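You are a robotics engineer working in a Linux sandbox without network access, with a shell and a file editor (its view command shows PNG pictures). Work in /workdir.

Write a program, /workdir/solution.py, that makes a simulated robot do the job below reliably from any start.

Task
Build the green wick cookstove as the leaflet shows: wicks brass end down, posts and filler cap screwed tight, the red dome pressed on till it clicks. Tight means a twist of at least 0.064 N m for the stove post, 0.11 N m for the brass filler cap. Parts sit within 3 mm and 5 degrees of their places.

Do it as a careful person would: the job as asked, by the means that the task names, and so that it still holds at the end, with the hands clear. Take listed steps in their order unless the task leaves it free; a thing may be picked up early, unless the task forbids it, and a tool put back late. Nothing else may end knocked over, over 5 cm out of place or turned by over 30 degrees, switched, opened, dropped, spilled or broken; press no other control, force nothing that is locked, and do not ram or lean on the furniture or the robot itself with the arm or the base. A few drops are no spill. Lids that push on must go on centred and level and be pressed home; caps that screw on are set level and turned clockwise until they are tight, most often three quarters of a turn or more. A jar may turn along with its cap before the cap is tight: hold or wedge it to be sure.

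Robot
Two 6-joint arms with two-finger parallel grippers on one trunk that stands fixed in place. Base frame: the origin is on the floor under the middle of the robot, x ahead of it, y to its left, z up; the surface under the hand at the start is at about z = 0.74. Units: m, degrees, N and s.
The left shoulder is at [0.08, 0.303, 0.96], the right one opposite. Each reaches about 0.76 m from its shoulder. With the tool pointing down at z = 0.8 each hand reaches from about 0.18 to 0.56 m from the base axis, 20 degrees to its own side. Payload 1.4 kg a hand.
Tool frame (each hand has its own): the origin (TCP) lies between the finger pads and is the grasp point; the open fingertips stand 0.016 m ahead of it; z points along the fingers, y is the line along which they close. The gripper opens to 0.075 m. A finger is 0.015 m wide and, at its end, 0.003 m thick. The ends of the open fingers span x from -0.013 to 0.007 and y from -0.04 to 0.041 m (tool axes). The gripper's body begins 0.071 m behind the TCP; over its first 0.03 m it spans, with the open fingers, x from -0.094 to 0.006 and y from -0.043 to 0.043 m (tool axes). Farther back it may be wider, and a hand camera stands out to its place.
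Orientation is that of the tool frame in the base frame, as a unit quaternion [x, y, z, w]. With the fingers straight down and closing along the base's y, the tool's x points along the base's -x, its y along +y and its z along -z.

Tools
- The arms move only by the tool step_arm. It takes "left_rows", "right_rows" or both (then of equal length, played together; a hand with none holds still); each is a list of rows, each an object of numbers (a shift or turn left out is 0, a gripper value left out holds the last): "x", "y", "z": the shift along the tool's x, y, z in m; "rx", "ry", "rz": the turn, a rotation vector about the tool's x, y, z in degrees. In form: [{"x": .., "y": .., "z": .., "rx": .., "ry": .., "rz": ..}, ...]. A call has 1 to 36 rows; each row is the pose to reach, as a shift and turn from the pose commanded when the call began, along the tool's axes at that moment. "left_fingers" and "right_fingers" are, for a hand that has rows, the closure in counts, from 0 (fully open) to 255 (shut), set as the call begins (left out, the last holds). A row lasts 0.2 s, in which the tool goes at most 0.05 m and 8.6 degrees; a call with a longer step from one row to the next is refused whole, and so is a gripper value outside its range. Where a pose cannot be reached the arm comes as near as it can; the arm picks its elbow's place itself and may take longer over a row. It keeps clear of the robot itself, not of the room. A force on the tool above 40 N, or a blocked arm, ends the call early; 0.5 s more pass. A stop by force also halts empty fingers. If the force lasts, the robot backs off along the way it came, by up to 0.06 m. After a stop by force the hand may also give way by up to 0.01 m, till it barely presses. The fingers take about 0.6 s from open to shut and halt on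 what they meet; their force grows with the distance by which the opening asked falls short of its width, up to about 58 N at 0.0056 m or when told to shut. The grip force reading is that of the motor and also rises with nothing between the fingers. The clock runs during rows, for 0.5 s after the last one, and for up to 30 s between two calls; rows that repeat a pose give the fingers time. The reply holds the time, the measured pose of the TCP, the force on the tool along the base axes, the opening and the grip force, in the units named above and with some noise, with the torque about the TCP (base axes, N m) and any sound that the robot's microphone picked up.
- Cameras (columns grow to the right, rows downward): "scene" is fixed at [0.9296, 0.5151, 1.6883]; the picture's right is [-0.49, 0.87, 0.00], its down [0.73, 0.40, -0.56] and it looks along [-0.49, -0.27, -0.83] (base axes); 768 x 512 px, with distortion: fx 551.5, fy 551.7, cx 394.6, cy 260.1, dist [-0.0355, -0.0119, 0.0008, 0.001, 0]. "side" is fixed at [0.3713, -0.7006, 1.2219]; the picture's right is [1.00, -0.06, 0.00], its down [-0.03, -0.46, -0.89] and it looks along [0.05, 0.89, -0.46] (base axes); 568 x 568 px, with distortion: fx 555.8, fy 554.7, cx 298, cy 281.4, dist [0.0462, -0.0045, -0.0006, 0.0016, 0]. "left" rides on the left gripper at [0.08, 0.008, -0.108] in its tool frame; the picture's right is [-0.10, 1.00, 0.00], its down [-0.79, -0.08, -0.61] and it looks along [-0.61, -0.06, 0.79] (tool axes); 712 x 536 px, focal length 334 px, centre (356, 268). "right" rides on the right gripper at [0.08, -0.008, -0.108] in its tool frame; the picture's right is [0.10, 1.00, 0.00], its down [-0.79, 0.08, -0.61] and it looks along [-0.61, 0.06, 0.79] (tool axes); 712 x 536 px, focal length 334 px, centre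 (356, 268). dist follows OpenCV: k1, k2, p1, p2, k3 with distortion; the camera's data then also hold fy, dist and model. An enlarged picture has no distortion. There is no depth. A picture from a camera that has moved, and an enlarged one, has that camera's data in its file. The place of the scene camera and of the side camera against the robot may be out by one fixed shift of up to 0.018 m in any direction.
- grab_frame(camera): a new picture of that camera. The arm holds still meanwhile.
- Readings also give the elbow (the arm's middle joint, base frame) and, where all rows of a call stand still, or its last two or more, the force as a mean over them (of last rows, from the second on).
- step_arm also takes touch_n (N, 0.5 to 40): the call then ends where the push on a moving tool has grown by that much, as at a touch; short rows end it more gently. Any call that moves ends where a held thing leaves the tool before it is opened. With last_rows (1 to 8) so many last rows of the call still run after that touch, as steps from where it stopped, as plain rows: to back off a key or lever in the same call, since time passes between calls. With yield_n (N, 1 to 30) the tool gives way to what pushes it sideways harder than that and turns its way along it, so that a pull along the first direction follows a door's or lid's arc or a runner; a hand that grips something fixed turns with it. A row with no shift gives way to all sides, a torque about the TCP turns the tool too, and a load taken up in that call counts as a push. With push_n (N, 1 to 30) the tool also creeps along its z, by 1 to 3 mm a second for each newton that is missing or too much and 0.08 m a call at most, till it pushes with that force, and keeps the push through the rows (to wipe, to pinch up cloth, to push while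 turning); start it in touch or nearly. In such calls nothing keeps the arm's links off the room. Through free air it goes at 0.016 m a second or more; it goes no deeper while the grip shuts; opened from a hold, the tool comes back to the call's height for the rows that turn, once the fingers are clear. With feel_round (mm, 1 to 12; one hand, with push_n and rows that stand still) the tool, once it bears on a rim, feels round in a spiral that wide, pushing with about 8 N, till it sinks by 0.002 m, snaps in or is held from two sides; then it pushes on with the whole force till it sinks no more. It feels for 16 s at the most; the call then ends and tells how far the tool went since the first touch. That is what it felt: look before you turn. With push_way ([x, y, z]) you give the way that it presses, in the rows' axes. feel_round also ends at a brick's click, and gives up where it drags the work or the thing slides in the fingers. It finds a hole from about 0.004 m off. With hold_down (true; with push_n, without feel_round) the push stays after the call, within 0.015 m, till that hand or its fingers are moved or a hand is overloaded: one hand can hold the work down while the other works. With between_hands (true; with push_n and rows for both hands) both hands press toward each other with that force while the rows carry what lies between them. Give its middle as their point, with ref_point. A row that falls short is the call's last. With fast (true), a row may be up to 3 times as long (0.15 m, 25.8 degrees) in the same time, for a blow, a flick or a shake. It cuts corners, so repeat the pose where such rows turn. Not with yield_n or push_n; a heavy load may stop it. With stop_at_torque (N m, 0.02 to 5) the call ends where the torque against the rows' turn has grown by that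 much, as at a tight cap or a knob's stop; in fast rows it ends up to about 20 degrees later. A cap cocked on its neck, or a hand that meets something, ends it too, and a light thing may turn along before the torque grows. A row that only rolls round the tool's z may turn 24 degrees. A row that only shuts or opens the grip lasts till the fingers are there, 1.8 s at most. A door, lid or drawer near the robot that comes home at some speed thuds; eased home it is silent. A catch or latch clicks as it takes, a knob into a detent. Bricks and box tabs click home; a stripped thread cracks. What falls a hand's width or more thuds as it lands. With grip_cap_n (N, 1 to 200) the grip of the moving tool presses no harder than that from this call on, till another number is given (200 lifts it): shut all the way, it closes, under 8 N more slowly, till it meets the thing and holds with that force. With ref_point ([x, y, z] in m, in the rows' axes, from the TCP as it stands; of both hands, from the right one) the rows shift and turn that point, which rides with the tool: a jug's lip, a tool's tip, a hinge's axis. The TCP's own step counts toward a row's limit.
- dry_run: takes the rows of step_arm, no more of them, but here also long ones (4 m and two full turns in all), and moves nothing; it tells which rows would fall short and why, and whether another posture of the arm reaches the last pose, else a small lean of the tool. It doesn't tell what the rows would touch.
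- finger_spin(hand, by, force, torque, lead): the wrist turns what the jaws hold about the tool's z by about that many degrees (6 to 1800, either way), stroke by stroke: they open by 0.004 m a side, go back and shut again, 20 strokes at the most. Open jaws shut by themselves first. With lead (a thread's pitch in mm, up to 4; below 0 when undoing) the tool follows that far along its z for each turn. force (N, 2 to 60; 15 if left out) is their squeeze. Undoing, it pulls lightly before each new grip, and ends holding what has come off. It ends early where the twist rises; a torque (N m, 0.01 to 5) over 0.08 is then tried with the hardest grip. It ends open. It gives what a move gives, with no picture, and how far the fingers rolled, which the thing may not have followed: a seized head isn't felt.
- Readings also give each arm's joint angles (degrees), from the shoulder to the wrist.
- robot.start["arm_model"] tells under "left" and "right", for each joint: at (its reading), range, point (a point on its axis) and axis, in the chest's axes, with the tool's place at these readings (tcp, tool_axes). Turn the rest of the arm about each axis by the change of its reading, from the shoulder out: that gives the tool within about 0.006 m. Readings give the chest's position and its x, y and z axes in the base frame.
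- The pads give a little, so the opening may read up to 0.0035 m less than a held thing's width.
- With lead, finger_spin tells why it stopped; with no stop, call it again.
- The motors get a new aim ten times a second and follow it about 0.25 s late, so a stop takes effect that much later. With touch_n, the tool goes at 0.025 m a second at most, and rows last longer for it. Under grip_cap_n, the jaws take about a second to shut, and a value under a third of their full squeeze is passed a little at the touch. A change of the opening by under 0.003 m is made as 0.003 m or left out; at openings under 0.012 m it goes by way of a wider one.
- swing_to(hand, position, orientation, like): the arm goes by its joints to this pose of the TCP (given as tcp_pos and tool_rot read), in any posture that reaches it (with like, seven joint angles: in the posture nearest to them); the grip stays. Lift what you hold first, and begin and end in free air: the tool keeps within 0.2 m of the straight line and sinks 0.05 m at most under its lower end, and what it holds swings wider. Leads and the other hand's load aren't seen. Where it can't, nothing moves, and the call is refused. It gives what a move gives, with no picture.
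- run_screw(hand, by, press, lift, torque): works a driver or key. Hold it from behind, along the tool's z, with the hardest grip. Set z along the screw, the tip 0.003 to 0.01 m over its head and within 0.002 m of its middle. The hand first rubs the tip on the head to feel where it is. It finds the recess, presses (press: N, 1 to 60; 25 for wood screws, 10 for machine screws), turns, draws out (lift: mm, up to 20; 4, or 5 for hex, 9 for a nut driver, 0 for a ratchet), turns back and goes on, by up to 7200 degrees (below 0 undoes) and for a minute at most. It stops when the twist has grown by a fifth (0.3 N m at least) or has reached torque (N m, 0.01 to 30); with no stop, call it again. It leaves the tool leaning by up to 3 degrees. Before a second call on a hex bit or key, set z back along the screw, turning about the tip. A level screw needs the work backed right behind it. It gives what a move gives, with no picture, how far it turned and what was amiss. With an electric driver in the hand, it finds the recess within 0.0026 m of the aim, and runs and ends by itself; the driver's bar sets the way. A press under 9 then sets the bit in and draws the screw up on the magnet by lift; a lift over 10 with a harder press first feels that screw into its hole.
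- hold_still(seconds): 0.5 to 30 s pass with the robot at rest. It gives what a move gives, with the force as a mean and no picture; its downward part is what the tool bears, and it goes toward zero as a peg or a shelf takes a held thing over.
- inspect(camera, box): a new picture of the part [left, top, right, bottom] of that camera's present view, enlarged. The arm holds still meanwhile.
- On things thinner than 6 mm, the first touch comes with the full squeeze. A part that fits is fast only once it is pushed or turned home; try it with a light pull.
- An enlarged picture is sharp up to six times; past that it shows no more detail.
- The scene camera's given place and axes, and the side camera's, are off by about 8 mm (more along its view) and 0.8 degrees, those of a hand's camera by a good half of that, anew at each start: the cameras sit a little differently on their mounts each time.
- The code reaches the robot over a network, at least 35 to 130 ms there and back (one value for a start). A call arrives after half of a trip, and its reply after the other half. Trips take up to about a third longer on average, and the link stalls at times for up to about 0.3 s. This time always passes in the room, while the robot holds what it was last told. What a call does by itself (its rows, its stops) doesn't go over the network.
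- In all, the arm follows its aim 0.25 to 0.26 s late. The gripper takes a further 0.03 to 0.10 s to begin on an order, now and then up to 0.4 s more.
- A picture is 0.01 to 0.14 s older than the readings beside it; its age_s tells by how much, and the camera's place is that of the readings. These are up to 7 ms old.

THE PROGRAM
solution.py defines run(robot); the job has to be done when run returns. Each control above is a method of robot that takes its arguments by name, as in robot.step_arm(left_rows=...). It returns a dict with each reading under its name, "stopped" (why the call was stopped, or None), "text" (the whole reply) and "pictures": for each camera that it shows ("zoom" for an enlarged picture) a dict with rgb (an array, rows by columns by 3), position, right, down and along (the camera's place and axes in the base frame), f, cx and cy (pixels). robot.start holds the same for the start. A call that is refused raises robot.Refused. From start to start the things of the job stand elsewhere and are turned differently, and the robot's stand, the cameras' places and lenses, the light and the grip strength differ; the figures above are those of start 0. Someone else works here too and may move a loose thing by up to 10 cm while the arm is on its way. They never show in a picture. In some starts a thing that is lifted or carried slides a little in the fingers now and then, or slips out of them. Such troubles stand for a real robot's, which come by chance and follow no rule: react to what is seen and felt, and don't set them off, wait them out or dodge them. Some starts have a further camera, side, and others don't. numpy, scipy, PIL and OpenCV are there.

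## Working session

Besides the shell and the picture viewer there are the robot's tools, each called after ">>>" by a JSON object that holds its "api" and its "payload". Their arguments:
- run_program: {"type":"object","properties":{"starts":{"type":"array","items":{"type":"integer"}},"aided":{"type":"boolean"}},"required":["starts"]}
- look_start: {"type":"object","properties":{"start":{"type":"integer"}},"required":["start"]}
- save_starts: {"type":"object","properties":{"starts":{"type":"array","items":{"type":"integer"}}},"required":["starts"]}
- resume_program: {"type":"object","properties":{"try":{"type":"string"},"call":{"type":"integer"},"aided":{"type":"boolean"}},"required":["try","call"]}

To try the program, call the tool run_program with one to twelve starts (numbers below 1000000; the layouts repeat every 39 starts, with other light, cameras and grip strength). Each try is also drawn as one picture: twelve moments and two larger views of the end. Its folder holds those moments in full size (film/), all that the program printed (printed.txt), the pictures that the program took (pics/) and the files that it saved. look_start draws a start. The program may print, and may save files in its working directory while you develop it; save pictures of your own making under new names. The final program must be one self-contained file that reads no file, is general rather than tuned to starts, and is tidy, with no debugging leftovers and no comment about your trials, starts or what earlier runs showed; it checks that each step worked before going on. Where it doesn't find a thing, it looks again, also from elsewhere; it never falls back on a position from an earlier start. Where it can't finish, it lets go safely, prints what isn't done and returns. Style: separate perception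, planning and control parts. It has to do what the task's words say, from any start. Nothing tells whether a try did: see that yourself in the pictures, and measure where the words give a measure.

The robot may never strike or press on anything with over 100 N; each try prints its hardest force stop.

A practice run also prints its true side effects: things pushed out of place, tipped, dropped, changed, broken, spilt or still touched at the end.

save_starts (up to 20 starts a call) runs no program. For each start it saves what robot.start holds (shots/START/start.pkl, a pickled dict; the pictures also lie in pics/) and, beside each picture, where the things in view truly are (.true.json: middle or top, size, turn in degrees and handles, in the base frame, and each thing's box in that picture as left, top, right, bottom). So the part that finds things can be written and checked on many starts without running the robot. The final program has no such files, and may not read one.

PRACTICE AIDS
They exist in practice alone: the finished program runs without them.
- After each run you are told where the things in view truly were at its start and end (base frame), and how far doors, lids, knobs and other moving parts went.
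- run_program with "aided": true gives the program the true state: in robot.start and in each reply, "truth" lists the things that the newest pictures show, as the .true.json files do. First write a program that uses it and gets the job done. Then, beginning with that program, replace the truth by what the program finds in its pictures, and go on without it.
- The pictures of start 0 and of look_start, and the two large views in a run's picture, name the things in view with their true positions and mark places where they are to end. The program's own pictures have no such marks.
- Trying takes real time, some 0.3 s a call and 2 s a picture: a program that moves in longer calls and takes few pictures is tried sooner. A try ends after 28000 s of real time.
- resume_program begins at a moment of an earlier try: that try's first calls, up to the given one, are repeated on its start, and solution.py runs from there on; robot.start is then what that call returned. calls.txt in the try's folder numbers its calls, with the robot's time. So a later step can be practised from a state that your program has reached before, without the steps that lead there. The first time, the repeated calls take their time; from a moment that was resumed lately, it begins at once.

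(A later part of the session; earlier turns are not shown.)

```bash
cd /workdir && cat src/fitter.py
```

```text
from work import *


class Unseen(Trouble):
    """A thing does not show where it should be."""

    def __init__(self, thing):
        super().__init__(f'the {thing.model.name} is not where it should be')
        self.thing = thing


class Fitter:
    """Picks parts up, brings them to their seats and fastens them."""
    TRIES = 6
    AIMS = [(0, 0)] * 2 + [polar(0.8, way) for way in (0, 120, 240)] + [polar(1.4, way) for way in (60, 180, 300)]

    def __init__(self, cell):
        self.cell, self.eyes, self.belief, self.retaken = cell, cell.eyes, cell.belief, set()

    def holder(self, part):
        return next((arm for arm in self.cell.arms if arm.load is part), None)

    def plan(self, part, seat, origin=None):
        """The cost, the arm and the hold that serve best to take a part to the seat, from another seat or from where it stands."""
        origin = origin or Seat(None, part.pose, rise=part.seat.rise / MM if part.seat else 30)
        stations = [(origin.pose, origin.rise), (seat.pose, seat.rise)]
        (cost, poses), arm = min(((self.cell.reach(arm, [part]).carry(GRIPS[part.model], stations), arm) for arm in self.cell.arms),
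                                 key=lambda option: option[0][0])
        return cost, arm, inv(origin.pose) @ poses[0] if cost < np.inf else None

    def plan_pass(self, part, seat):
        """The cost, the arm and the hold that serve to take a part up and pass it to the other arm, which reaches the seat."""
        for lean, arm in itertools.product((44, 36, 52, 60, 28), self.cell.arms):
            mine, its = self.cell.reach(arm, [part]), self.cell.reach(self.cell.partner(arm), [part])
            hold = PASSING_GRIP.holds(lean)[0]
            cost, t = mine.at(part.pose, hold, PASSING_GRIP, 0.03)
            if cost < np.inf and mine.meeting(its, part.model, hold, seat):
                return cost, arm, inv(part.pose) @ t
        return np.inf, None, None

    def close_in(self, arm, part, grip, hold):
        """Brings the open fingers round the part, which is measured on the way."""
        base, expected, target = part.parent if isinstance(part.parent, Thing) else part, part.pose, part.pose @ hold
        above = 0.025 if part.model is TANK else outline(part)[:, 2].max() - target[2, 3] + 0.019
        things = [part] if base is part else [base, part]
        hover = lambda height: arm.mover().column(part.pose @ hold, (part.pose @ hold)[2, 3] + height)
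        out, down = -target[2, 0], -target[2, 2]
        back = np.clip(((target[2, 3] - expected[2, 3] + above + 0.035) * out - 0.055) / down, 0, 0.1)
        lookouts = [raised(target, above + 0.035) @ pose(-share * back * np.array([-down, 0, out])) for share in (1, 0.5)]
        self.cell.travel(arm, lookouts + [hover(above + 0.035)], max(grip.opening, 0.05))
        self.eyes.doubt(base)
        fits = self.eyes.look([arm], things, widely=[base])
        seen, spotted = fits[part].good, not fits[base].good and self.cell.spot(part)
        if not (fits[base].good or spotted or seen and fits[base].count < 40):
            raise Unseen(base)
        if np.linalg.norm((part.pose - expected)[:3, 3]) > 0.015:
            raise Trouble(f'the {part.model.name} has moved')
        aim = hover(above)
        if not fits[base].good or np.linalg.norm((aim - arm.pose)[:2, 3]) > 0.04:
            self.cell.travel(arm, [hover(above + 0.01), hover(above + 0.03)], grip.opening)
        arm.creep(arm.pose, aim, 0.012, opening=grip.opening, rest=1)
        fit = self.eyes.look([arm], [part], widely=[part])[part]
        if not fit.good and (fit.count > 25 if seen else not spotted):
            raise Unseen(base if seen else part)
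        target = raised(part.pose @ hold, -1.5 * MM * part.fallen)
        for goal in (hover(above - 0.003), blend(hover(above), target, 0.5), target):
            arm.creep(aim, goal, 0.008)
            aim = goal
            if arm.pose[2, 3] > goal[2, 3] + 0.006:
                raise Trouble(f'the fingers do not get round the {part.model.name}')
        arm.settle(target, within=0.8 * MM, tries=4)
        debug('arm', 'at grip', arm, target)

    def seize(self, arm, part, grip, hold):
        self.close_in(arm, part, grip, hold)
        if not arm.shut(grip):
            raise Trouble(f'the fingers missed the {part.model.name}')
        if arm.width < grip.thickness - 0.0026 and part not in self.retaken:
            self.retaken.add(part)
            raise Trouble(f'the {part.model.name} lies at the edge of the pads')
        debug('arm', 'gripped', arm, part.pose @ hold)
        part.seat = part.seat or Seat(None, standing(part.pose))
        self.belief.attach(part, arm.tool)
        arm.load = part

    def take(self, arm, part, hold):
        """Grips the part, lifts it clear and measures how it sits in the fingers."""
        self.seize(arm, part, GRIPS[part.model], hold)
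        arm.lift(part.seat.rise, 0.008)
        self.eyes.doubt(part)
        self.eyes.look([arm], [part], widely=[part])
        debug('held', offset(inv(hold), part.local) * U)

    def pick(self, part, seat):
        """Takes the part out of where it stands, in a way that suits the seat. Returns the arm."""
        cost, arm, hold = self.plan(part, seat)
        if cost == np.inf and part.model is RING:
            cost, arm, hold = self.plan_pass(part, seat)
        if cost == np.inf:
            raise Trouble(f'no arm can take the {part.model.name} to its place')
        debug('PLAN', part.model.name, arm.side, round(cost, 2), round(np.degrees(np.arccos(-hold[2, 2]))), round(bearing((part.pose @ hold)[:3, 1]) - 90))
        self.take(arm, part, hold)
        return arm

    def hand_over(self, giver, seat):
        """Passes the load to the other hand, in a hold that suits the seat. Returns that arm."""
        part, taker = giver.load, self.cell.partner(giver)
        meeting = self.cell.reach(giver, [part]).meeting(self.cell.reach(taker, [part]), part.model, inv(part.local), seat)
        if meeting is None:
            raise Trouble(f'the {part.model.name} cannot be passed to the other hand')
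        debug('HANDOVER', meeting[0][:3, 3], round(bearing(meeting[0][:3, 0])), round(np.degrees(np.arccos(-meeting[1][2, 2]))))
        self.cell.park(taker)
        self.cell.travel(giver, [meeting[0] @ inv(part.local)])
        self.seize(taker, part, GRIPS[part.model], meeting[1])
        self.withdraw(giver, part)
        self.cell.park(giver)
        self.eyes.doubt(part)
        self.eyes.look([taker], [part], widely=[part])
        return taker

    def tow(self, thing, tow):
        """Pulls a standing thing over the table, lets go of it and finds it anew."""
        arm = self.cell.arm(tow.side)
        self.cell.park(self.cell.partner(arm))
        self.seize(arm, thing, tow.grip, tow.hold)
        path = [thing.pose @ inv(tow.poses[0]) @ t @ tow.hold for t in tow.poses]
        drag = unit(path[-1][:3, 3] - arm.pose[:3, 3]) * (3.5 if thing.model is TANK else 1.0)
        try:
            arm.follow([arm.loaded(t, t[:3, 3], drag) for t in path], pace=0.01, swing=4)
            debug('arm', 'towed', arm, path[-1])
            arm.go(arm.pose, rest=1)
        finally:
            self.belief.reset(thing, standing(thing.pose @ swing_in(thing.model, tow.grip)), None, STANDING)
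            arm.open(tow.grip.opening)
        arm.lift(0.05)
        self.cell.find_again(thing)
        debug('TOWED', offset(tow.poses[-1], thing.pose) * U, thing.pose[:2, 3], round(bearing(thing.pose[:3, 0])))

    def over(self, arm, seat, turn, height):
        """The tool's pose that has its load that high over the seat."""
        return raised(turned(seat.pose, turn) @ inv(arm.load.local), height)

    def sight(self, arm, part, seat, near, carried=None):
        """Measures the part, what its seat is on and the parts next to it. Returns those that should show and do not."""
        mouth, shell = apply(seat.pose, seat.depth * UP), skin(part.model)[:, :3]
        foot = mouth + shell[shell[:, 2] == 0] + 0.01 * UP
        beside = {SPREADER: INNER, RING: POST}.get(part.model)
        base = [] if seat.parent is None else [seat.parent]
        things = base + [part] + [o for o in self.cell.things(beside) if o.parent is seat.parent]
        points = np.concatenate([outline(part), cube(mouth, 0.04)] + [outline(o) for o in base if not near])
        fits = self.eyes.look(self.cell.onlookers(arm, part, foot, part.model is POST), things, points, [part] + base, carried)
        seat_shows = near or any(fits[thing].good for thing in things if thing is not part)
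        return base * (not seat_shows) + [part] * (not fits[part].good)

    def survey_seat(self, arm, seat):
        """Measures the load and the seat afresh."""
        expected = seat.pose
        self.eyes.doubt(arm.load, seat.parent, arm.tool)
        unseen = self.sight(arm, arm.load, seat, near=False, carried=arm.load)
        if unseen:
            raise Unseen(unseen[0])
        if np.linalg.norm((seat.pose - expected)[:3, 3]) > 0.015:
            raise Trouble(f'the {seat.parent.model.name} has moved')

    def delivery(self, arm, seat):
        """The tool's best pose for having its load in the seat, or None."""
        part = arm.load
        cost, t = self.cell.reach(arm, [part]).at(seat.pose, inv(part.local), GRIPS[part.model], seat.rise)
        return t if cost < np.inf else None

    def line_up(self, arm, seat):
        """Brings the load high over the seat. Returns its turn against the seat."""
        t = self.delivery(arm, seat)
        if t is None:
            raise Trouble(f'the {arm.load.model.name} cannot be put down as it is held')
        turn = seat.turn(t @ arm.load.local)
        self.cell.travel(arm, [arm.mover().column(t, t[2, 3] + max(seat.rise, 0.06) + 0.001)])
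        self.survey_seat(arm, seat)
        return turn

    def lower(self, arm, seat, turn, drop, wiggle=0.0):
        """Lowers the load by drop and steers it toward the seat's axis, twisting it to and fro by wiggle."""
        height = seat.miss(arm.load.pose)[1]
        turns = [turn + wiggle, turn - wiggle, turn] if wiggle else [turn]
        arm.descend(drop, *(self.over(arm, seat, t, height) for t in turns), pace=0.004 if height < seat.depth + 0.008 else 0.012)
        debug('rel', 'drop %.1f' % (drop * 1e3), arm, seat)

    def approach(self, arm, seat, turn, usual):
        """Brings the load down to just over the seat's mouth. Returns the upward force that the arm reads when it meets nothing,
        or None if it met something on the way. That force is expected to stay under the usual one."""
        near, forces = seat.depth + 0.007, []
        for height in np.r_[np.arange(near + 0.014, seat.miss(arm.load.pose)[1] - 0.004, 0.03)[::-1], near + 0.005, near]:
            self.lower(arm, seat, turn, max(MM, seat.miss(arm.load.pose)[1] - height))
            forces.append(arm.force[2])
            if forces[-1] > min(forces[0], usual) + 4:
                return None
        self.eyes.doubt(arm.load, share=1 / 3)
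        if arm.load in self.sight(arm, arm.load, seat, near=True):
            raise Unseen(arm.load)
        return max(forces[-2:])

    def sink(self, arm, seat, turn, free):
        """Feels the load into the seat, in small steps at its mouth. Tells whether it seems to have come to rest there."""
        part, stalls, waits = arm.load, 0, 0
        for _ in range(30):
            aside, height, _ = seat.miss(part.pose)
            push = arm.force[2] - free
            if height < seat.rest + (2.2 if push > 2.5 else -2.0) * MM:
                return True
            if push > 2.5:
                stalls += 1
                if stalls > (5 if height < seat.depth - 2.5 * MM else 2):
                    break
                if stalls % 3 == 1:
                    self.eyes.doubt(part, arm.tool, share=0.4)
                    self.sight(arm, part, seat, near=True)
                    if seat.miss(part.pose)[1] < seat.rest + 2.2 * MM:
                        return True
                self.lower(arm, seat, turn, (0.4 if push < 4.5 else 0) * MM, min(12.0, np.degrees(2 * MM / part.model.radius)))
            elif height < seat.depth - 2.5 * MM:
                self.lower(arm, seat, turn, np.clip(height - seat.rest + MM, 1.5 * MM, 0.016))
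            else:
                astray = aside > seat.play + 0.6 * MM and 0 < height - seat.depth < 3 * MM and waits < 2
                waits += astray
                self.lower(arm, seat, turn, (0.5 if astray else 2.4) * MM)
        return part.model in THREADS and seat.miss(part.pose)[1] < seat.depth - 2.5 * MM

    def on_thread(self, arm, seat):
        """Whether a new look shows the load on its thread, where it stands safely without the hand."""
        self.eyes.doubt(arm.load, seat.parent, arm.tool, share=0.5)
        unseen = self.sight(arm, arm.load, seat, near=False)
        debug('rel', 'on thread?', arm, seat)
        return not unseen and seat.takes(arm.load, 4.5 * MM)

    def hop(self, arm, seat, turn, touched):
        """Lifts the load clear of the seat's mouth. If it may have caught its thread, it is first turned back as far as reach allows."""
        part, clear = arm.load, seat.depth + 0.004
        if touched and part.model in THREADS:
            back = next((by for by in (30, 20, 10) if arm.mover().stretch(self.over(arm, seat, turn + by, clear + 0.006)) > 0.004), 0)
            self.lower(arm, seat, turn + back, 0)
            arm.lift(max(0.004, clear - seat.miss(part.pose)[1]), 0.005)
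            self.lower(arm, seat, turn, 0)
        arm.lift(max(0.01, seat.depth + 0.032 - seat.miss(part.pose)[1]), 0.005)
        if seat.miss(part.pose)[1] < clear:
            raise Trouble(f'the {part.model.name} cannot be lifted off its place')

    def insert(self, arm, seat, turn):
        """Brings the load from over the seat to rest in it. If it is caught at the mouth, comes down anew, a little aside."""
        part = arm.load
        for tries, aim in enumerate(map(seat.shifted, self.AIMS)):
            free = self.approach(arm, aim, turn, 1.5 + tries)
            if free is not None and self.sink(arm, aim, turn, free) and (part.model not in THREADS or self.on_thread(arm, seat)):
                return
            debug('HOP', part.model.name, free)
            self.hop(arm, seat, turn, free is not None)
            self.survey_seat(arm, seat)
        raise Trouble(f'the {part.model.name} does not go into its place')

    def press(self, arm, seat, turn):
        """Pushes the load straight down, ever harder, till it clicks."""
        t, foot, clicked = self.over(arm, seat, turn, 0), seat.pose[:3, 3], False
        for force in (9, 15, 21, 27, 33):
            if not clicked:
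                arm.follow([arm.loaded(t, foot, -force * UP)], pace=0.004, rest=2)
                debug('rel', 'f%d' % force, arm, seat)
                clicked = any(sound in arm.text for sound in ('snap', 'click'))
        arm.go(t, pace=0.006)
        if not clicked:
            raise Trouble(f'the {arm.load.model.name} does not click')

    def withdraw(self, arm, part):
        """Opens the fingers and takes them off the part."""
        arm.open(GRIPS[part.model].opening)
        height = part.pose[2, 3] + part.model.height + 0.035
        arm.lift(height - arm.pose[2, 3], 0.012)
        poses = arm.mover().way_out(self.cell.room(arm=arm), arm.pose, height)
        if len(poses) > 1:
            arm.go(*poses, pace=0.008)

    def check(self, arm, part, seat):
        """Makes sure that the part, which the hand has left, stands in the seat."""
        self.eyes.doubt(seat.parent, share=0.5)
        if part in self.sight(arm, part, seat, near=True) and not self.cell.spot(part):
            raise Unseen(part)
        debug('SEATED', part.model.name, True, np.array(seat.miss(part.pose)) * [1e3, 1e3, 1])
        if not seat.takes(part):
            raise Trouble(f'the {part.model.name} does not sit right')

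    def expect(self, part, seat, turn, height, doubt=1.0):
        """Takes the part to stand in the seat, at that turn and height."""
        play = seat.play / MM
        self.belief.reset(part, raised(turned(seat.local, turn), height), seat.parent, doubt ** 2 * spread([play, play, 1], [1, 1, 1]))
        part.seat = seat

    def place(self, arm, seat):
        """Puts the load into the seat and lets go of it."""
        part = arm.load
        turn = self.line_up(arm, seat)
        self.insert(arm, seat, turn)
        snaps = part.model is DOME and seat.parent is self.cell.tank
        if snaps:
            self.press(arm, seat, turn)
        self.expect(part, seat, seat.turn(part.pose), 0 if snaps else seat.rest)
        self.withdraw(arm, part)
        self.check(arm, part, seat)

    def set_down(self, arm, t):
        """Lets go of the load on the table, with the tool at about that pose, and sees how the part comes to rest."""
        part = arm.load
        t = raised(t, TABLE + MM - apply(t @ part.local, skin(part.model)[:, :3])[:, 2].min())
        self.cell.travel(arm, [arm.mover().column(t, t[2, 3] + 0.04)])
        arm.creep(arm.pose, t, 0.008)
        arm.settle(t, within=MM, tries=3)
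        self.belief.attach(part, None)
        arm.open(GRIPS[part.model].opening)
        arm.lift(0.06)
        self.cell.find_again(part)

    def stand_up(self, part, seat):
        """Stands a fallen part up on the table, in its block or in the seat. It may have to be laid down elsewhere first."""
        for _ in range(3):
            spots = self.cell.layout.spots(part, seat.pose, seat.rise)
            cost, *move = Righting(part, [seat, part.home], spots, self.cell.reaches([part])).move()
            if cost == np.inf:
                break
            side, hold, goal = move
            arm, hold, taken = self.cell.arm(side), inv(part.pose) @ rolled(part.pose) @ hold, rolled(part.pose) @ hold
            debug('RIGHTING', part.model.name, side, round(cost, 1), taken[:3, 3], 'lean', round(np.degrees(np.arcsin(-taken[2, 0]))), 'seat' if isinstance(goal, Seat) else (goal[:3, 3], round(np.degrees(np.arcsin(-goal[2, 0])))))
            self.cell.park(self.cell.partner(arm))
            self.take(arm, part, hold)
            if not isinstance(goal, Seat):
                self.set_down(arm, goal)
            elif self.delivery(arm, goal) is not None:
                self.place(arm, goal)
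            if not part.fallen:
                return
        raise Trouble(f'the {part.model.name} has fallen over and cannot be stood up')

    def locate(self, thing, seats):
        """Finds a thing that is not where it was taken to be: in one of those seats, or else on the table."""
        last = thing.pose
        for seat in seats:
            if np.linalg.norm((seat.pose - last)[:2, 3]) < 0.1:
                self.expect(thing, seat, seat.turn(last), seat.rest, 2.0)
                if self.cell.spot(thing):
                    return
        self.belief.reset(thing, standing(last), None, STANDING)
        self.cell.find_again(thing)

    def recover(self, part, trouble, seats):
        """Brings the hands and the belief into a state from which the part can be tried again."""
        debug('TROUBLE', trouble)
        lost = trouble.thing if isinstance(trouble, Unseen) else None
        for arm in self.cell.nearest_first(part.pose[:3, 3]):
            if arm.load is part and not (arm.holds() and (lost is not part or arm.grip.thickness > 0.004 or self.cell.spot(part))):
                arm.load, lost = None, part
                self.belief.attach(part, None)
            if arm.load is None and arm.grip is not None:
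                arm.open(arm.grip.opening)
            if arm.watching is None:
                arm.lift(0.05)
        if lost is part and not self.holder(part):
            self.locate(part, [seat for seat in dict.fromkeys([part.seat, *seats]) if seat and seat.parent])
        elif lost not in (None, part):
            self.cell.find_again(lost)

    def persist(self, part, action, seats=()):
        """Does something with the part, which is meant for those seats, and tries again after a trouble."""
        for left in reversed(range(self.TRIES)):
            try:
                return action()
            except Trouble as trouble:
                self.recover(part, trouble, seats)
                if not left:
                    raise

    def bring(self, part, seat):
        """Sees to it that the part stands in the seat. If the hold on it turns out not to serve, the part is taken anew."""
        if part.fallen:
            self.stand_up(part, seat)
        arm = self.holder(part)
        if arm is None and part.seat is seat and seat.takes(part):
            return
        arm = arm or self.pick(part, seat)
        if self.delivery(arm, seat) is None:
            if part.model is RING:
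                arm = self.hand_over(arm, seat)
            else:
                self.place(arm, part.seat)
                arm = self.pick(part, seat)
        self.place(arm, seat)

    def move(self, part, seat):
        self.persist(part, lambda: self.bring(part, seat), [seat])

    def stroke(self, arm, part, at, start, end, harder):
        """Takes a new grip and turns the part clockwise. Returns the turn that it got to and the twist that it felt there."""
        arm.settle(at(start), within=MM, tries=2)
        if not arm.shut(GRIPS[part.model], harder):
            raise Trouble(f'the fingers missed the {part.model.name}')
        arc = lambda a, b: [arm.loaded(at(turn), part.pose[:3, 3], -1.5 * UP) for turn in np.linspace(a, b, int(abs(a - b) / 10) + 2)]
        arm.follow(arc(start, end), stop_at_torque=THREADS[part.model][0] + 0.04)
        now = start + np.degrees(rotvec(arm.pose[:3, :3] @ at(start)[:3, :3].T)[2])
        debug('arm', 'turned %.0f' % (start - now), arm, at(now))
        twists = [] if arm.stopped else [arm.torque[2]]
        while now > end + 4 and len(twists) < 3:
            arm.follow(arc(now, now - 6)[1:], swing=3.5)
            now, twists = now - 6, twists + [arm.torque[2]]
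        debug('twists', np.array(twists))
        return now, np.mean(twists or 0)

    def tighten(self, part, seat):
        """Screws a part that rests on its thread down till it is home and two strokes running find it tight."""
        grip, (tight, usual) = GRIPS[part.model], THREADS[part.model]
        halfway = lambda turn: raised(turned(seat.pose, turn), seat.rest / 2)
        (cost, hold, start, end), arm = min(((self.cell.reach(arm, [part]).twist(halfway(0), grip), arm) for arm in self.cell.arms),
                                         key=lambda option: option[0][0])
        debug('TWIST', part.model.name, arm.side, round(np.degrees(np.arccos(-hold[2, 2]))), round(hold[2, 3], 3), round(start - end), 'risky' * int(cost - 1.5 * np.degrees(np.arccos(-hold[2, 2])) + start - end > 30))
        if start - end < 25:
            raise Trouble(f'no arm can turn the {part.model.name}')
        now, total, running = (start + end) / 2, 0, 0
        at = lambda turn: halfway(turn) @ hold
        self.cell.park(self.cell.partner(arm))
        self.close_in(arm, part, grip, inv(part.pose) @ at(now))
        while running < 2:
            if total > 2 * usual:
                raise Trouble(f'the {part.model.name} does not get tight')
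            begin = min(start, now + 50) if running else start
            arm.go(*map(at, np.linspace(now, begin, 12)))
            now, twist = self.stroke(arm, part, at, begin, max(end, begin - 50) if running else end, max(1, total / usual - 0.2))
            arm.open(grip.opening)
            self.eyes.doubt(seat.parent, share=0.25)
            self.belief.loosen(part, spread([0, 0, 0.5], 0))
            tank = self.eyes.look([arm], [seat.parent, part], widely=[seat.parent])[seat.parent]
            if not tank.good and tank.count > 40:
                raise Unseen(seat.parent)
            total, running = total + max(begin - now, 30), running + 1 if twist > tight + 0.025 else 0
            debug('screwed', round(total), np.array(seat.miss(part.pose)) * [1e3, 1e3, 1])
        arm.go(*map(at, np.linspace(now, (start + end) / 2, 8)))
        self.withdraw(arm, part)
        self.check(arm, part, seat)
        if seat.miss(part.pose)[1] > 2.2 * MM:
            raise Trouble(f'the {part.model.name} is tight but not home')

    def fit(self, part, seat):
        """Puts the part in its seat for good."""
        def attempt():
            self.bring(part, seat)
            if part.model in THREADS:
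                self.tighten(part, seat)

        self.persist(part, attempt, [seat])
```

```bash
cd /workdir && cat src/eyes.py src/finding.py
```

```text
from arm import *

ROAM = (np.array([0.15, -0.6]), np.array([0.92, 0.88]))
STANDING = spread([6, 6, 0.5], [0.1, 0.1, 3])
LYING = spread(4, [8, 8, 0.1])
HELD = spread([1.0, 1.5, 1.0], [1.5, 2.5, 1.5])


def leeway(frame):
    """How much a thing may have moved without notice: on the table, in the fingers or in its seat. Or an arm, as it pressed."""
    if isinstance(frame, Tool):
        return np.diag(np.r_[np.zeros(6), frame.PASSING ** 2, np.zeros(3)])
    if frame.fallen:
        return LYING / 9
    if frame.parent is None:
        return spread([2, 2, 0.02], [0.01, 0.01, 1.2])
    if isinstance(frame.parent, Tool):
        about = carry(inv(frame.local))
        return about @ HELD @ about.T
    return spread(1, [1, 1, 0.6])


def cube(middle, half):
    return middle + half * np.r_[np.eye(3), -np.eye(3)]


def fit_floor(t, model):
    """The error that stays in any fit: a little every way, and more along the line of sight."""
    ray = inv(t)[:3, 3]
    return spread(0.05, 0.04) + block_diag(np.outer(ray, ray) * (0.06 * MM / max(model.radius, model.height / 2)) ** 2, np.zeros((3, 3)))


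def hand_screen(arm):
    return hand_solids(round(arm.width / MM)), arm.pose


def arm_screen(arm):
    """An arm up to its fingers, as it hides things from any camera but its own."""
    joints = arm.kin.frames(arm.tool.q)[0]
    links = np.concatenate([np.linspace(a, b, 7) for a, b in zip(joints[1:4], joints[2:5])])
    return [Balls(np.r_[carry_balls(arm.pose, BODY_BALLS), np.c_[links, np.full(len(links), 0.045)]] + [0, 0, 0, 0.005])], np.eye(4)


class FixedCamera:
    """A camera that stands in the room. It only serves to see one thing against another."""

    def __init__(self, robot, name, belief):
        self.robot, self.name, self.belief, self.lens = robot, name, belief, Picture(robot.start['pictures'][name])
        self.camera = belief.enrol(Frame(self.lens.given), spread(14, 0.8))

    def picture(self, box):
        self.belief.loosen(self.camera, spread(0.7, 0))
        return take_picture(self.robot, self.name, box)


class Eyes:
    """Takes pictures, finds things in them and keeps the belief up to date. A source of pictures is an arm or a fixed camera."""

    def __init__(self, belief, arms):
        self.belief, self.arms, self.things = belief, arms, []

    def add(self, model, local, covariance, parent=None):
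        thing = self.belief.enrol(Thing(model, local, parent), covariance)
        self.things.append(thing)
        return thing

    def doubt(self, *frames, share=1.0):
        """Allows for that share of the leeway of these things or tools."""
        for frame in filter(None, frames):
            self.belief.loosen(frame, share ** 2 * leeway(frame))

    def view(self, source, points=None):
        """A picture from that source, enlarged round those points if they are given."""
        box, lens = None, source.lens
        if points is not None:
            pixels = np.clip(lens.pixels(apply(inv(source.camera.pose), points)), 0, lens.size)
            low, high = pixels.min(axis=0) - 10, pixels.max(axis=0) + 10
            half = lens.size / 2 * max(1 / 5, *((high - low) / lens.size))
            if half[0] < 0.4 * lens.size[0]:
                middle = np.clip((low + high) / 2, half, lens.size - half)
                box = np.r_[middle - half, middle + half]
        picture = source.picture(box)
        back = inv(source.camera.pose)
        bodies = [hand_screen(arm) for arm in self.arms if arm is source or apply(back @ arm.pose, (0, 0, -0.05))[2] > 0.12]
        bodies += [arm_screen(arm) for arm in self.arms if arm is not source]
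        return View(picture, source.camera.pose, [(solids, back @ t) for solids, t in bodies], source.camera)

    def shows(self, source, eye, points, part):
        """Whether a fair share of these points of the part would show to that source, were it at the eye."""
        bodies = [(o.model.solids, o.pose) for o in self.things if o is not part]
        bodies += [screen(arm) for arm in self.arms if arm is not source for screen in (hand_screen, arm_screen)]
        return np.mean(hidden_by(bodies, eye, points)) < 0.6

    def screens(self, view, model, t, apart=()):
        """The bodies that may hide a thing at pose t, in the camera's axes."""
        back = inv(view.camera)
        spot = lambda m, p: (apply(back @ p, m.middle), np.hypot(m.radius, m.height / 2))
        middle, size = spot(model, t)

        def in_line(other):
            at, reach = spot(other.model, other.pose)
            share = np.clip(at @ middle / (middle @ middle), 0, 1)
            return np.linalg.norm(at - share * middle) < reach + share * size

        return view.screens + [(o.model.solids, back @ o.pose) for o in self.things if o not in apart and in_line(o)]

    def fit(self, view, thing, more=0.0, drop=0.0):
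        """Fits the thing to a picture, with more doubt than the belief has, or that much lower than it is believed to be."""
        covariance, t = self.belief.relative(thing, view.frame)[1] + more + spread(0.3, 0.1), raised(thing.pose, -drop)
        return match(view.picture, thing.model.solids, inv(view.camera) @ t, covariance, self.screens(view, thing.model, t, [thing]))

    def follow_slide(self, views, thing):
        """Allows for a held thing having slid down in the fingers, if its ends show better there."""
        trials = {drop: [self.fit(view, thing, drop=drop) for view in views] for drop in np.arange(0, 0.03, 0.007)}
        gain = lambda drop: np.nansum([fit.ends - first.ends for fit, first in zip(trials[drop], trials[0]) if fit.good and first.count > 20])
        drop = max(trials, key=gain)
        if gain(drop) > 0.3:
            debug('SLID', thing.model.name, np.array([gain(drop) for drop in trials]))
            thing.correct(offset(thing.pose, raised(thing.pose, -drop)))
            self.belief.loosen(thing, spread([0, 0, 5], 0))

    def observe(self, views, thing, widely=False):
        """Measures the thing in pictures just taken, if need be farther round its place. Returns the best fit."""
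        fits = [self.fit(view, thing) for view in views]
        best = max(fits, key=lambda fit: fit.score)
        if widely and best.score < 0.7:
            wide, view = max(((self.fit(view, thing, 16 * leeway(thing) + spread(2, 0.3)), view) for view in views), key=lambda pair: pair[0].score)
            if wide.score > max(GOOD_FIT, best.score) + 0.1:
                debug('WIDE', thing.model.name, round(best.score, 2))
                debug('observe', thing, view, wide)
                self.doubt(thing, share=4)
                self.doubt(view.frame.parent)
                self.belief.sight(view.frame, thing, wide, fit_floor(wide.pose, thing.model))
                best, views = wide, [other for other in views if other is not view]
                fits = [self.fit(other, thing) for other in views]
        for view, fit in zip(views, fits):
            debug('observe', thing, view, fit)
            if fit.good:
                self.belief.sight(view.frame, thing, fit, fit_floor(fit.pose, thing.model))
        return best

    def look(self, sources, things, points=None, widely=(), carried=None):
        """Measures the things in a picture from each source, enlarging those points or else the things. Returns their best fits."""
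        points = np.concatenate([outline(thing) for thing in things]) if points is None else points
        views, fits = [self.view(source, points) for source in sources], {}
        for thing in things:
            if thing is carried:
                self.follow_slide(views, thing)
            fits[thing] = self.observe(views, thing, thing in widely)
        return fits

    def observe_fingers(self, view, arm):
        """Measures where the camera sits on the hand from the outline of the wide open fingers."""
        t, covariance = self.belief.relative(arm.tool, arm.camera)
        fit = match(view.picture, finger_outlines(arm.OPEN), t, covariance + spread(0.5, 0.2))
        debug('fingers', None, view, fit)
        if fit.score > 0.7:
            self.belief.sight(arm.camera, arm.tool, fit, spread(0.4, 0.5))
        return fit.score > 0.7

    def appraise(self, view, model, t, covariance, apart=()):
        """The score and the base frame pose of the best fit near t, with the thing's turn worked out. If the thing is known
        already, apart lists it and the parts that ride on it."""
        riders = [solid.shifted(o.local[:3, 3] / MM) for o in apart[1:] for solid in o.model.solids] if apart else stock_solids(model)
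        body, details = (model.body, model.details + riders) if model.details else (model.body + riders, [])
        if apart and t[:3, 0] @ apart[0].pose[:3, 0] < 0:
            t = turned(t, 180)
        others = self.screens(view, model, t, apart)
        fit = match(view.picture, body, inv(view.camera) @ t, covariance, others)
        if details and fit.score > 0.3:
            turns = best_turns(view.picture, details, fit.pose, range(0, 360 if model is TANK else 120, 3), others + [(body, fit.pose)])
            fit = max((match(view.picture, body + details, turned(fit.pose, turn), spread(2, [0.5, 0.5, 2]), others) for turn in turns[:2]),
                      key=lambda f: f.score)
        return fit.score * min(1.0, fit.count / 14), view.camera @ fit.pose

    def search(self, views, model, low=ROAM[0], high=ROAM[1], apart=(), covariance=spread([5, 5, 3], [0.5, 0.5, 3])):
        """Where on the table the pictures show such a thing, or None. Places that other things take are passed over."""
        taken = Room(bulks_at(o.model, o.pose) for o in self.things if o not in apart)
        core = skin(model) * [0.7, 0.7, 1, 1]
        offers = sorted(((likeness, t, view) for view in views for likeness, t in propose(view, MARKS[model], low, high)
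                         if likeness > 0.15 and taken.clearance(carry_balls(t, core), table=False) > 0), key=lambda offer: -offer[0])
        rated = [(score * likeness ** 0.5, score, t) for likeness, start, view in offers[:5] for score, t in [self.appraise(view, model, start, covariance, apart)]]
        debug('search', model, offers[:5], rated)
        merit, score, t = max(rated, key=lambda r: r[0], default=(0, 0, None))
        return standing(t) if score > GOOD_FIT and merit > 0.3 else None

    def search_dropped(self, view, part, low, high):
        """The poses at which the picture may show a dropped part, on the table or on another thing, the likeliest first."""
        model, others = part.model, [o for o in self.things if o is not part]
        taken, bodies, rated = Room(bulks_at(o.model, o.pose) for o in others), [(o.model.solids, o.pose) for o in others], []
        for level in LEVELS:
            for likeness, base in propose(view, FALLEN_MARKS[model], low, high, 12, level * MM):
                t = base if model in MARKS else tipped(model, base[:3, 3], bearing(base[:3, 0]))
                axis = apply(t, np.linspace(0.2, 1.8, 9)[:, None] * model.middle)
                if (likeness > 0.08 and taken.clearance(np.r_[base[:3, 3] - 0.003 * UP, 0][None]) <= 0 < taken.clearance(np.c_[axis, np.zeros(9)])
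                        and np.mean(hidden_by(bodies, view.camera[:3, 3], axis)) < 0.6):
                    fit = match(view.picture, model.solids, inv(view.camera) @ t, spread(4, [3, 3, 0.1]), self.screens(view, model, t, [part]))
                    rated += [(fit.score * likeness ** 0.5, t)] * (fit.score > FAIR_FIT and fit.count > 8)
        debug('dropped', model.name, [(round(m, 2), t[:3, 3]) for m, t in sorted(rated, key=lambda offer: -offer[0])])
        return [t for merit, t in sorted(rated, key=lambda offer: -offer[0]) if merit > 0.2]

    def make_out(self, arm, part):
        """Tells from a close look how a dropped part rests: upright, or on its side and which way round. Tells whether it showed."""
        model, middle = part.model, apply(part.pose, part.model.middle)
        view, spot = self.view(arm, cube(middle, model.height / 2 + 0.02)), np.r_[middle[:2], outline(part)[:, 2].min()]
        ways = range(0, 360, 30) if model in MARKS else bearing(part.pose[:3, 2]) + np.array([0, 180])
        options = [(tipped(model, spot, way), LYING) for way in ways] + [(pose(spot), STANDING)] * (model in MARKS)
        fits = [(match(view.picture, model.solids, inv(view.camera) @ t, doubt + spread(3, 0), self.screens(view, model, t, [part])), t, doubt)
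                for t, doubt in options]
        fit, t, doubt = max(fits, key=lambda option: option[0].score + np.nan_to_num(option[0].ends) / 3 + 0.05 * (option[2] is STANDING))
        debug('MADE OUT', model.name, np.array([option[0].score for option in fits]), np.array([option[0].ends for option in fits]))
        self.belief.reset(part, t, None, 2 * doubt)
        debug('observe', part, view, fit)
        if fit.score > GOOD_FIT:
            self.belief.sight(view.frame, part, fit, fit_floor(fit.pose, model))
        return fit.score > GOOD_FIT
from belief import *
from parts import *

CELL = 2 * MM


def ramp(value, low, high):
    return np.clip((value - low) / (high - low), 0, 1)


def circle(radius, count=48):
    """Points round a circle (mm), each with the direction of its normal (degrees)."""
    return [(*polar(radius, a), a) for a in np.arange(count) * 360 / count]


def sides(length, width):
    return [(x, side * width / 2, 90) for x in np.linspace(-0.45, 0.45, 14) * length for side in (-1, 1)]


def rectangle(length, width):
    return sides(length, width) + [(side * length / 2, y, 0) for y in np.linspace(-0.4, 0.4, 8) * width for side in (-1, 1)]


# Colours go by brightness, redness and blueness against the table's, all as logarithms.
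COLOURS = {'green': lambda l, r, b: ramp(-r, 0.2, 0.4),
           'red': lambda l, r, b: ramp(r, 0.35, 0.6) * ramp(b, -0.1, 0.05),
           'brass': lambda l, r, b: ramp(-b, 0.1, 0.4) * ramp(r, -0.25, -0.1),
           'wood': lambda l, r, b: ramp(r, 0.07, 0.17) * ramp(-b, -0.1, 0.0),
           'black': lambda l, r, b: ramp(b - l, 0.3, 0.8) * ramp(r, -0.4, -0.25),
           'white': lambda l, r, b: ramp(b, 0.03, 0.15) * ramp(l, -0.4, -0.1),
           'steel': lambda l, r, b: ramp(b, 0.03, 0.15) * ramp(r, -0.35, -0.22) * ramp(l, -0.8, -0.5),
           'dull': lambda l, r, b: ramp(-l, 0.0, 0.35) * ramp(r, -0.3, -0.15) * ramp(-b, -0.25, -0.15),
           'table': lambda l, r, b: ramp(-np.hypot(r, b), -0.16, -0.08) * ramp(-abs(l), -0.7, -0.4)}


class Mark:
    """What gives a thing away from above: a level outline at some height (mm), its colour inside and the table round it."""

    def __init__(self, height, outline, colour, inside, around, turns=(0,)):
        self.height, self.colour, self.turns = height * MM, colour, turns
        self.outline, self.inside, self.around = (np.array(points, float) for points in (outline, inside, around))


MARKS = {TANK: Mark(52, circle(111), 'green', circle(100), circle(135)),
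         SHIELD: Mark(95, circle(59.4), 'green', circle(55), circle(72)),
         OUTER: Mark(80, circle(46.2), 'dull', circle(41), circle(58)),
         INNER: Mark(65, circle(28.7), 'dull', circle(24), circle(40)),
         SPREADER: Mark(9.5, circle(31), 'steel', circle(23), circle(40)),
         CAP: Mark(13, circle(14.1, 24), 'brass', circle(10, 12), circle(26, 24)),
         DOME: Mark(13, circle(10.5, 24), 'red', circle(5, 8), circle(24, 24)),
         RING: Mark(3, circle(105) + circle(68, 32), 'black', circle(75) + circle(97), circle(118) + circle(40)),
         WICK_BLOCK: Mark(35.8, rectangle(150, 84), 'wood', rectangle(134, 68), rectangle(180, 114), range(0, 180, 4)),
         POST_BLOCK: Mark(39.8, rectangle(144.6, 60.6), 'wood', rectangle(129, 45), rectangle(175, 91), range(0, 180, 4))}
# The marks of parts that lie on their sides, and the heights (mm) of the tops that a dropped part may land on.
FALLEN_MARKS = {DOME: MARKS[DOME], CAP: MARKS[CAP],
                WICK: Mark(3.9, sides(70, 7.6), 'white', [(x, 0, 0) for x in range(8, 34, 5)], sides(70, 24), range(0, 360, 6)),
                POST: Mark(7, sides(150, 14), 'black', sides(145, 4), sides(150, 36), range(0, 180, 3))}
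LEVELS = (0, WICK_BLOCK.height / MM, POST_BLOCK.height / MM, 56, 101)


class View:
    """A picture with the camera's pose in the base frame and the bodies, in the camera's axes, that ride in front of it."""

    def __init__(self, picture, camera, screens=(), frame=None):
        self.picture, self.camera, self.screens, self.frame = picture, camera, list(screens), frame
        self.mask = np.ones(picture.rgb.shape[:2], np.float32)
        for solids, t in self.screens:
            for corners in (apply(t, s.corners) for s in solids if isinstance(s, Hull)):
                cv2.fillConvexPoly(self.mask, cv2.convexHull(np.clip(picture.pixels(corners), -3e4, 3e4).astype(np.int32)), 0.0)

    def look_down(self, xs, ys, height):
        """The picture laid onto a level plane, and where it shows that plane."""
        x, y = np.meshgrid(xs, ys)
        points = apply(inv(self.camera), np.stack([x, y, np.full_like(x, TABLE + height)], axis=-1))
        pixels = self.picture.pixels(points)
        seen = self.picture.inside(pixels) * (points[..., 2] > 0.03) * self.picture.sample(pixels, self.mask)
        return self.picture.sample(pixels), seen.astype(np.float32)

    @cached_property
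    def table_colour(self):
        image, seen = self.look_down(np.arange(0.3, 0.85, 0.005), np.arange(-0.45, 0.7, 0.005), 0)
        logs = np.log(image[seen > 0.5] + 8)
        hue = np.c_[logs[:, 0] - logs[:, 1], logs[:, 2] - logs[:, 1]]
        weight = (hue[:, 0] > -0.05) * (hue[:, 0] < 0.35) * (hue[:, 1] < -0.12) * ramp(logs[:, 1], 4.0, 4.5) + 1e-6
        middle = np.array([0.12, -0.3])
        for width in (0.15, 0.08, 0.05, 0.04):
            near = weight * np.exp(-0.5 * np.sum((hue - middle) ** 2, axis=1) / width ** 2) + 1e-12
            middle = near @ hue / near.sum()
        return near @ logs / near.sum()

    def colour(self, name, rgb):
        logs = np.log(rgb + 8) - self.table_colour
        return COLOURS[name](logs.mean(axis=-1), logs[..., 0] - logs[..., 1], logs[..., 2] - logs[..., 1]).astype(np.float32)


def propose(view, mark, low, high, keep=5, level=0.0):
    """The likeliest places (likeness, pose) of a thing on the table, or on a top at that level, between the corners low and high."""
    pad = int(np.abs(mark.around[:, :2]).max() * 1.45 * MM / CELL)
    xs, ys = (np.arange(a - pad * CELL, b + pad * CELL, CELL) for a, b in zip(low, high))
    image, seen = view.look_down(xs, ys, level + mark.height)
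    logs = np.log(image + 12)
    slope_x, slope_y = (cv2.Sobel(logs, cv2.CV_32F, *order, scale=1 / 8) for order in ((1, 0), (0, 1)))
    steps = []
    for a in np.radians(np.arange(0, 180, 15)):
        across, along = (np.linalg.norm(u * slope_x + v * slope_y, axis=2) for u, v in ((np.cos(a), np.sin(a)), (-np.sin(a), np.cos(a))))
        size = np.maximum(across - along, 0).astype(np.float32)
        steps.append(cv2.dilate(size / (size + 0.06) * seen, np.ones((3, 3))) + 0.25 * (1 - seen))
    inside, around = (view.colour(name, image) * seen + 0.3 * (1 - seen) for name in (mark.colour, 'table'))

    def gather(points, turn, layer):
        cells = np.round(points[:, :2] @ rot_z(turn)[:2, :2].T * MM / CELL).astype(int) + pad
        return sum(layer(normal + turn)[j:j + len(ys) - 2 * pad, i:i + len(xs) - 2 * pad] for (i, j), normal in zip(cells, points[:, 2])) / len(points)

    best, best_turn = 0, 0
    for turn in mark.turns:
        likeness = (gather(mark.outline, turn, lambda a: steps[round(a / 15) % 12]) * (0.15 + gather(mark.inside, turn, lambda a: inside))
                    * (0.15 + np.minimum(gather(mark.around, turn, lambda a: around), 0.55)))
        best, best_turn = np.maximum(best, likeness), np.where(likeness > best, turn, best_turn)
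    peaks = np.argwhere(best == cv2.dilate(best, np.ones((13, 13))))
    peaks = peaks[np.argsort(-best[tuple(peaks.T)])[:keep]]
    return [(best[j, i], pose([xs[i + pad], ys[j + pad], TABLE + level], rot_z(best_turn[j, i]))) for j, i in peaks]
```

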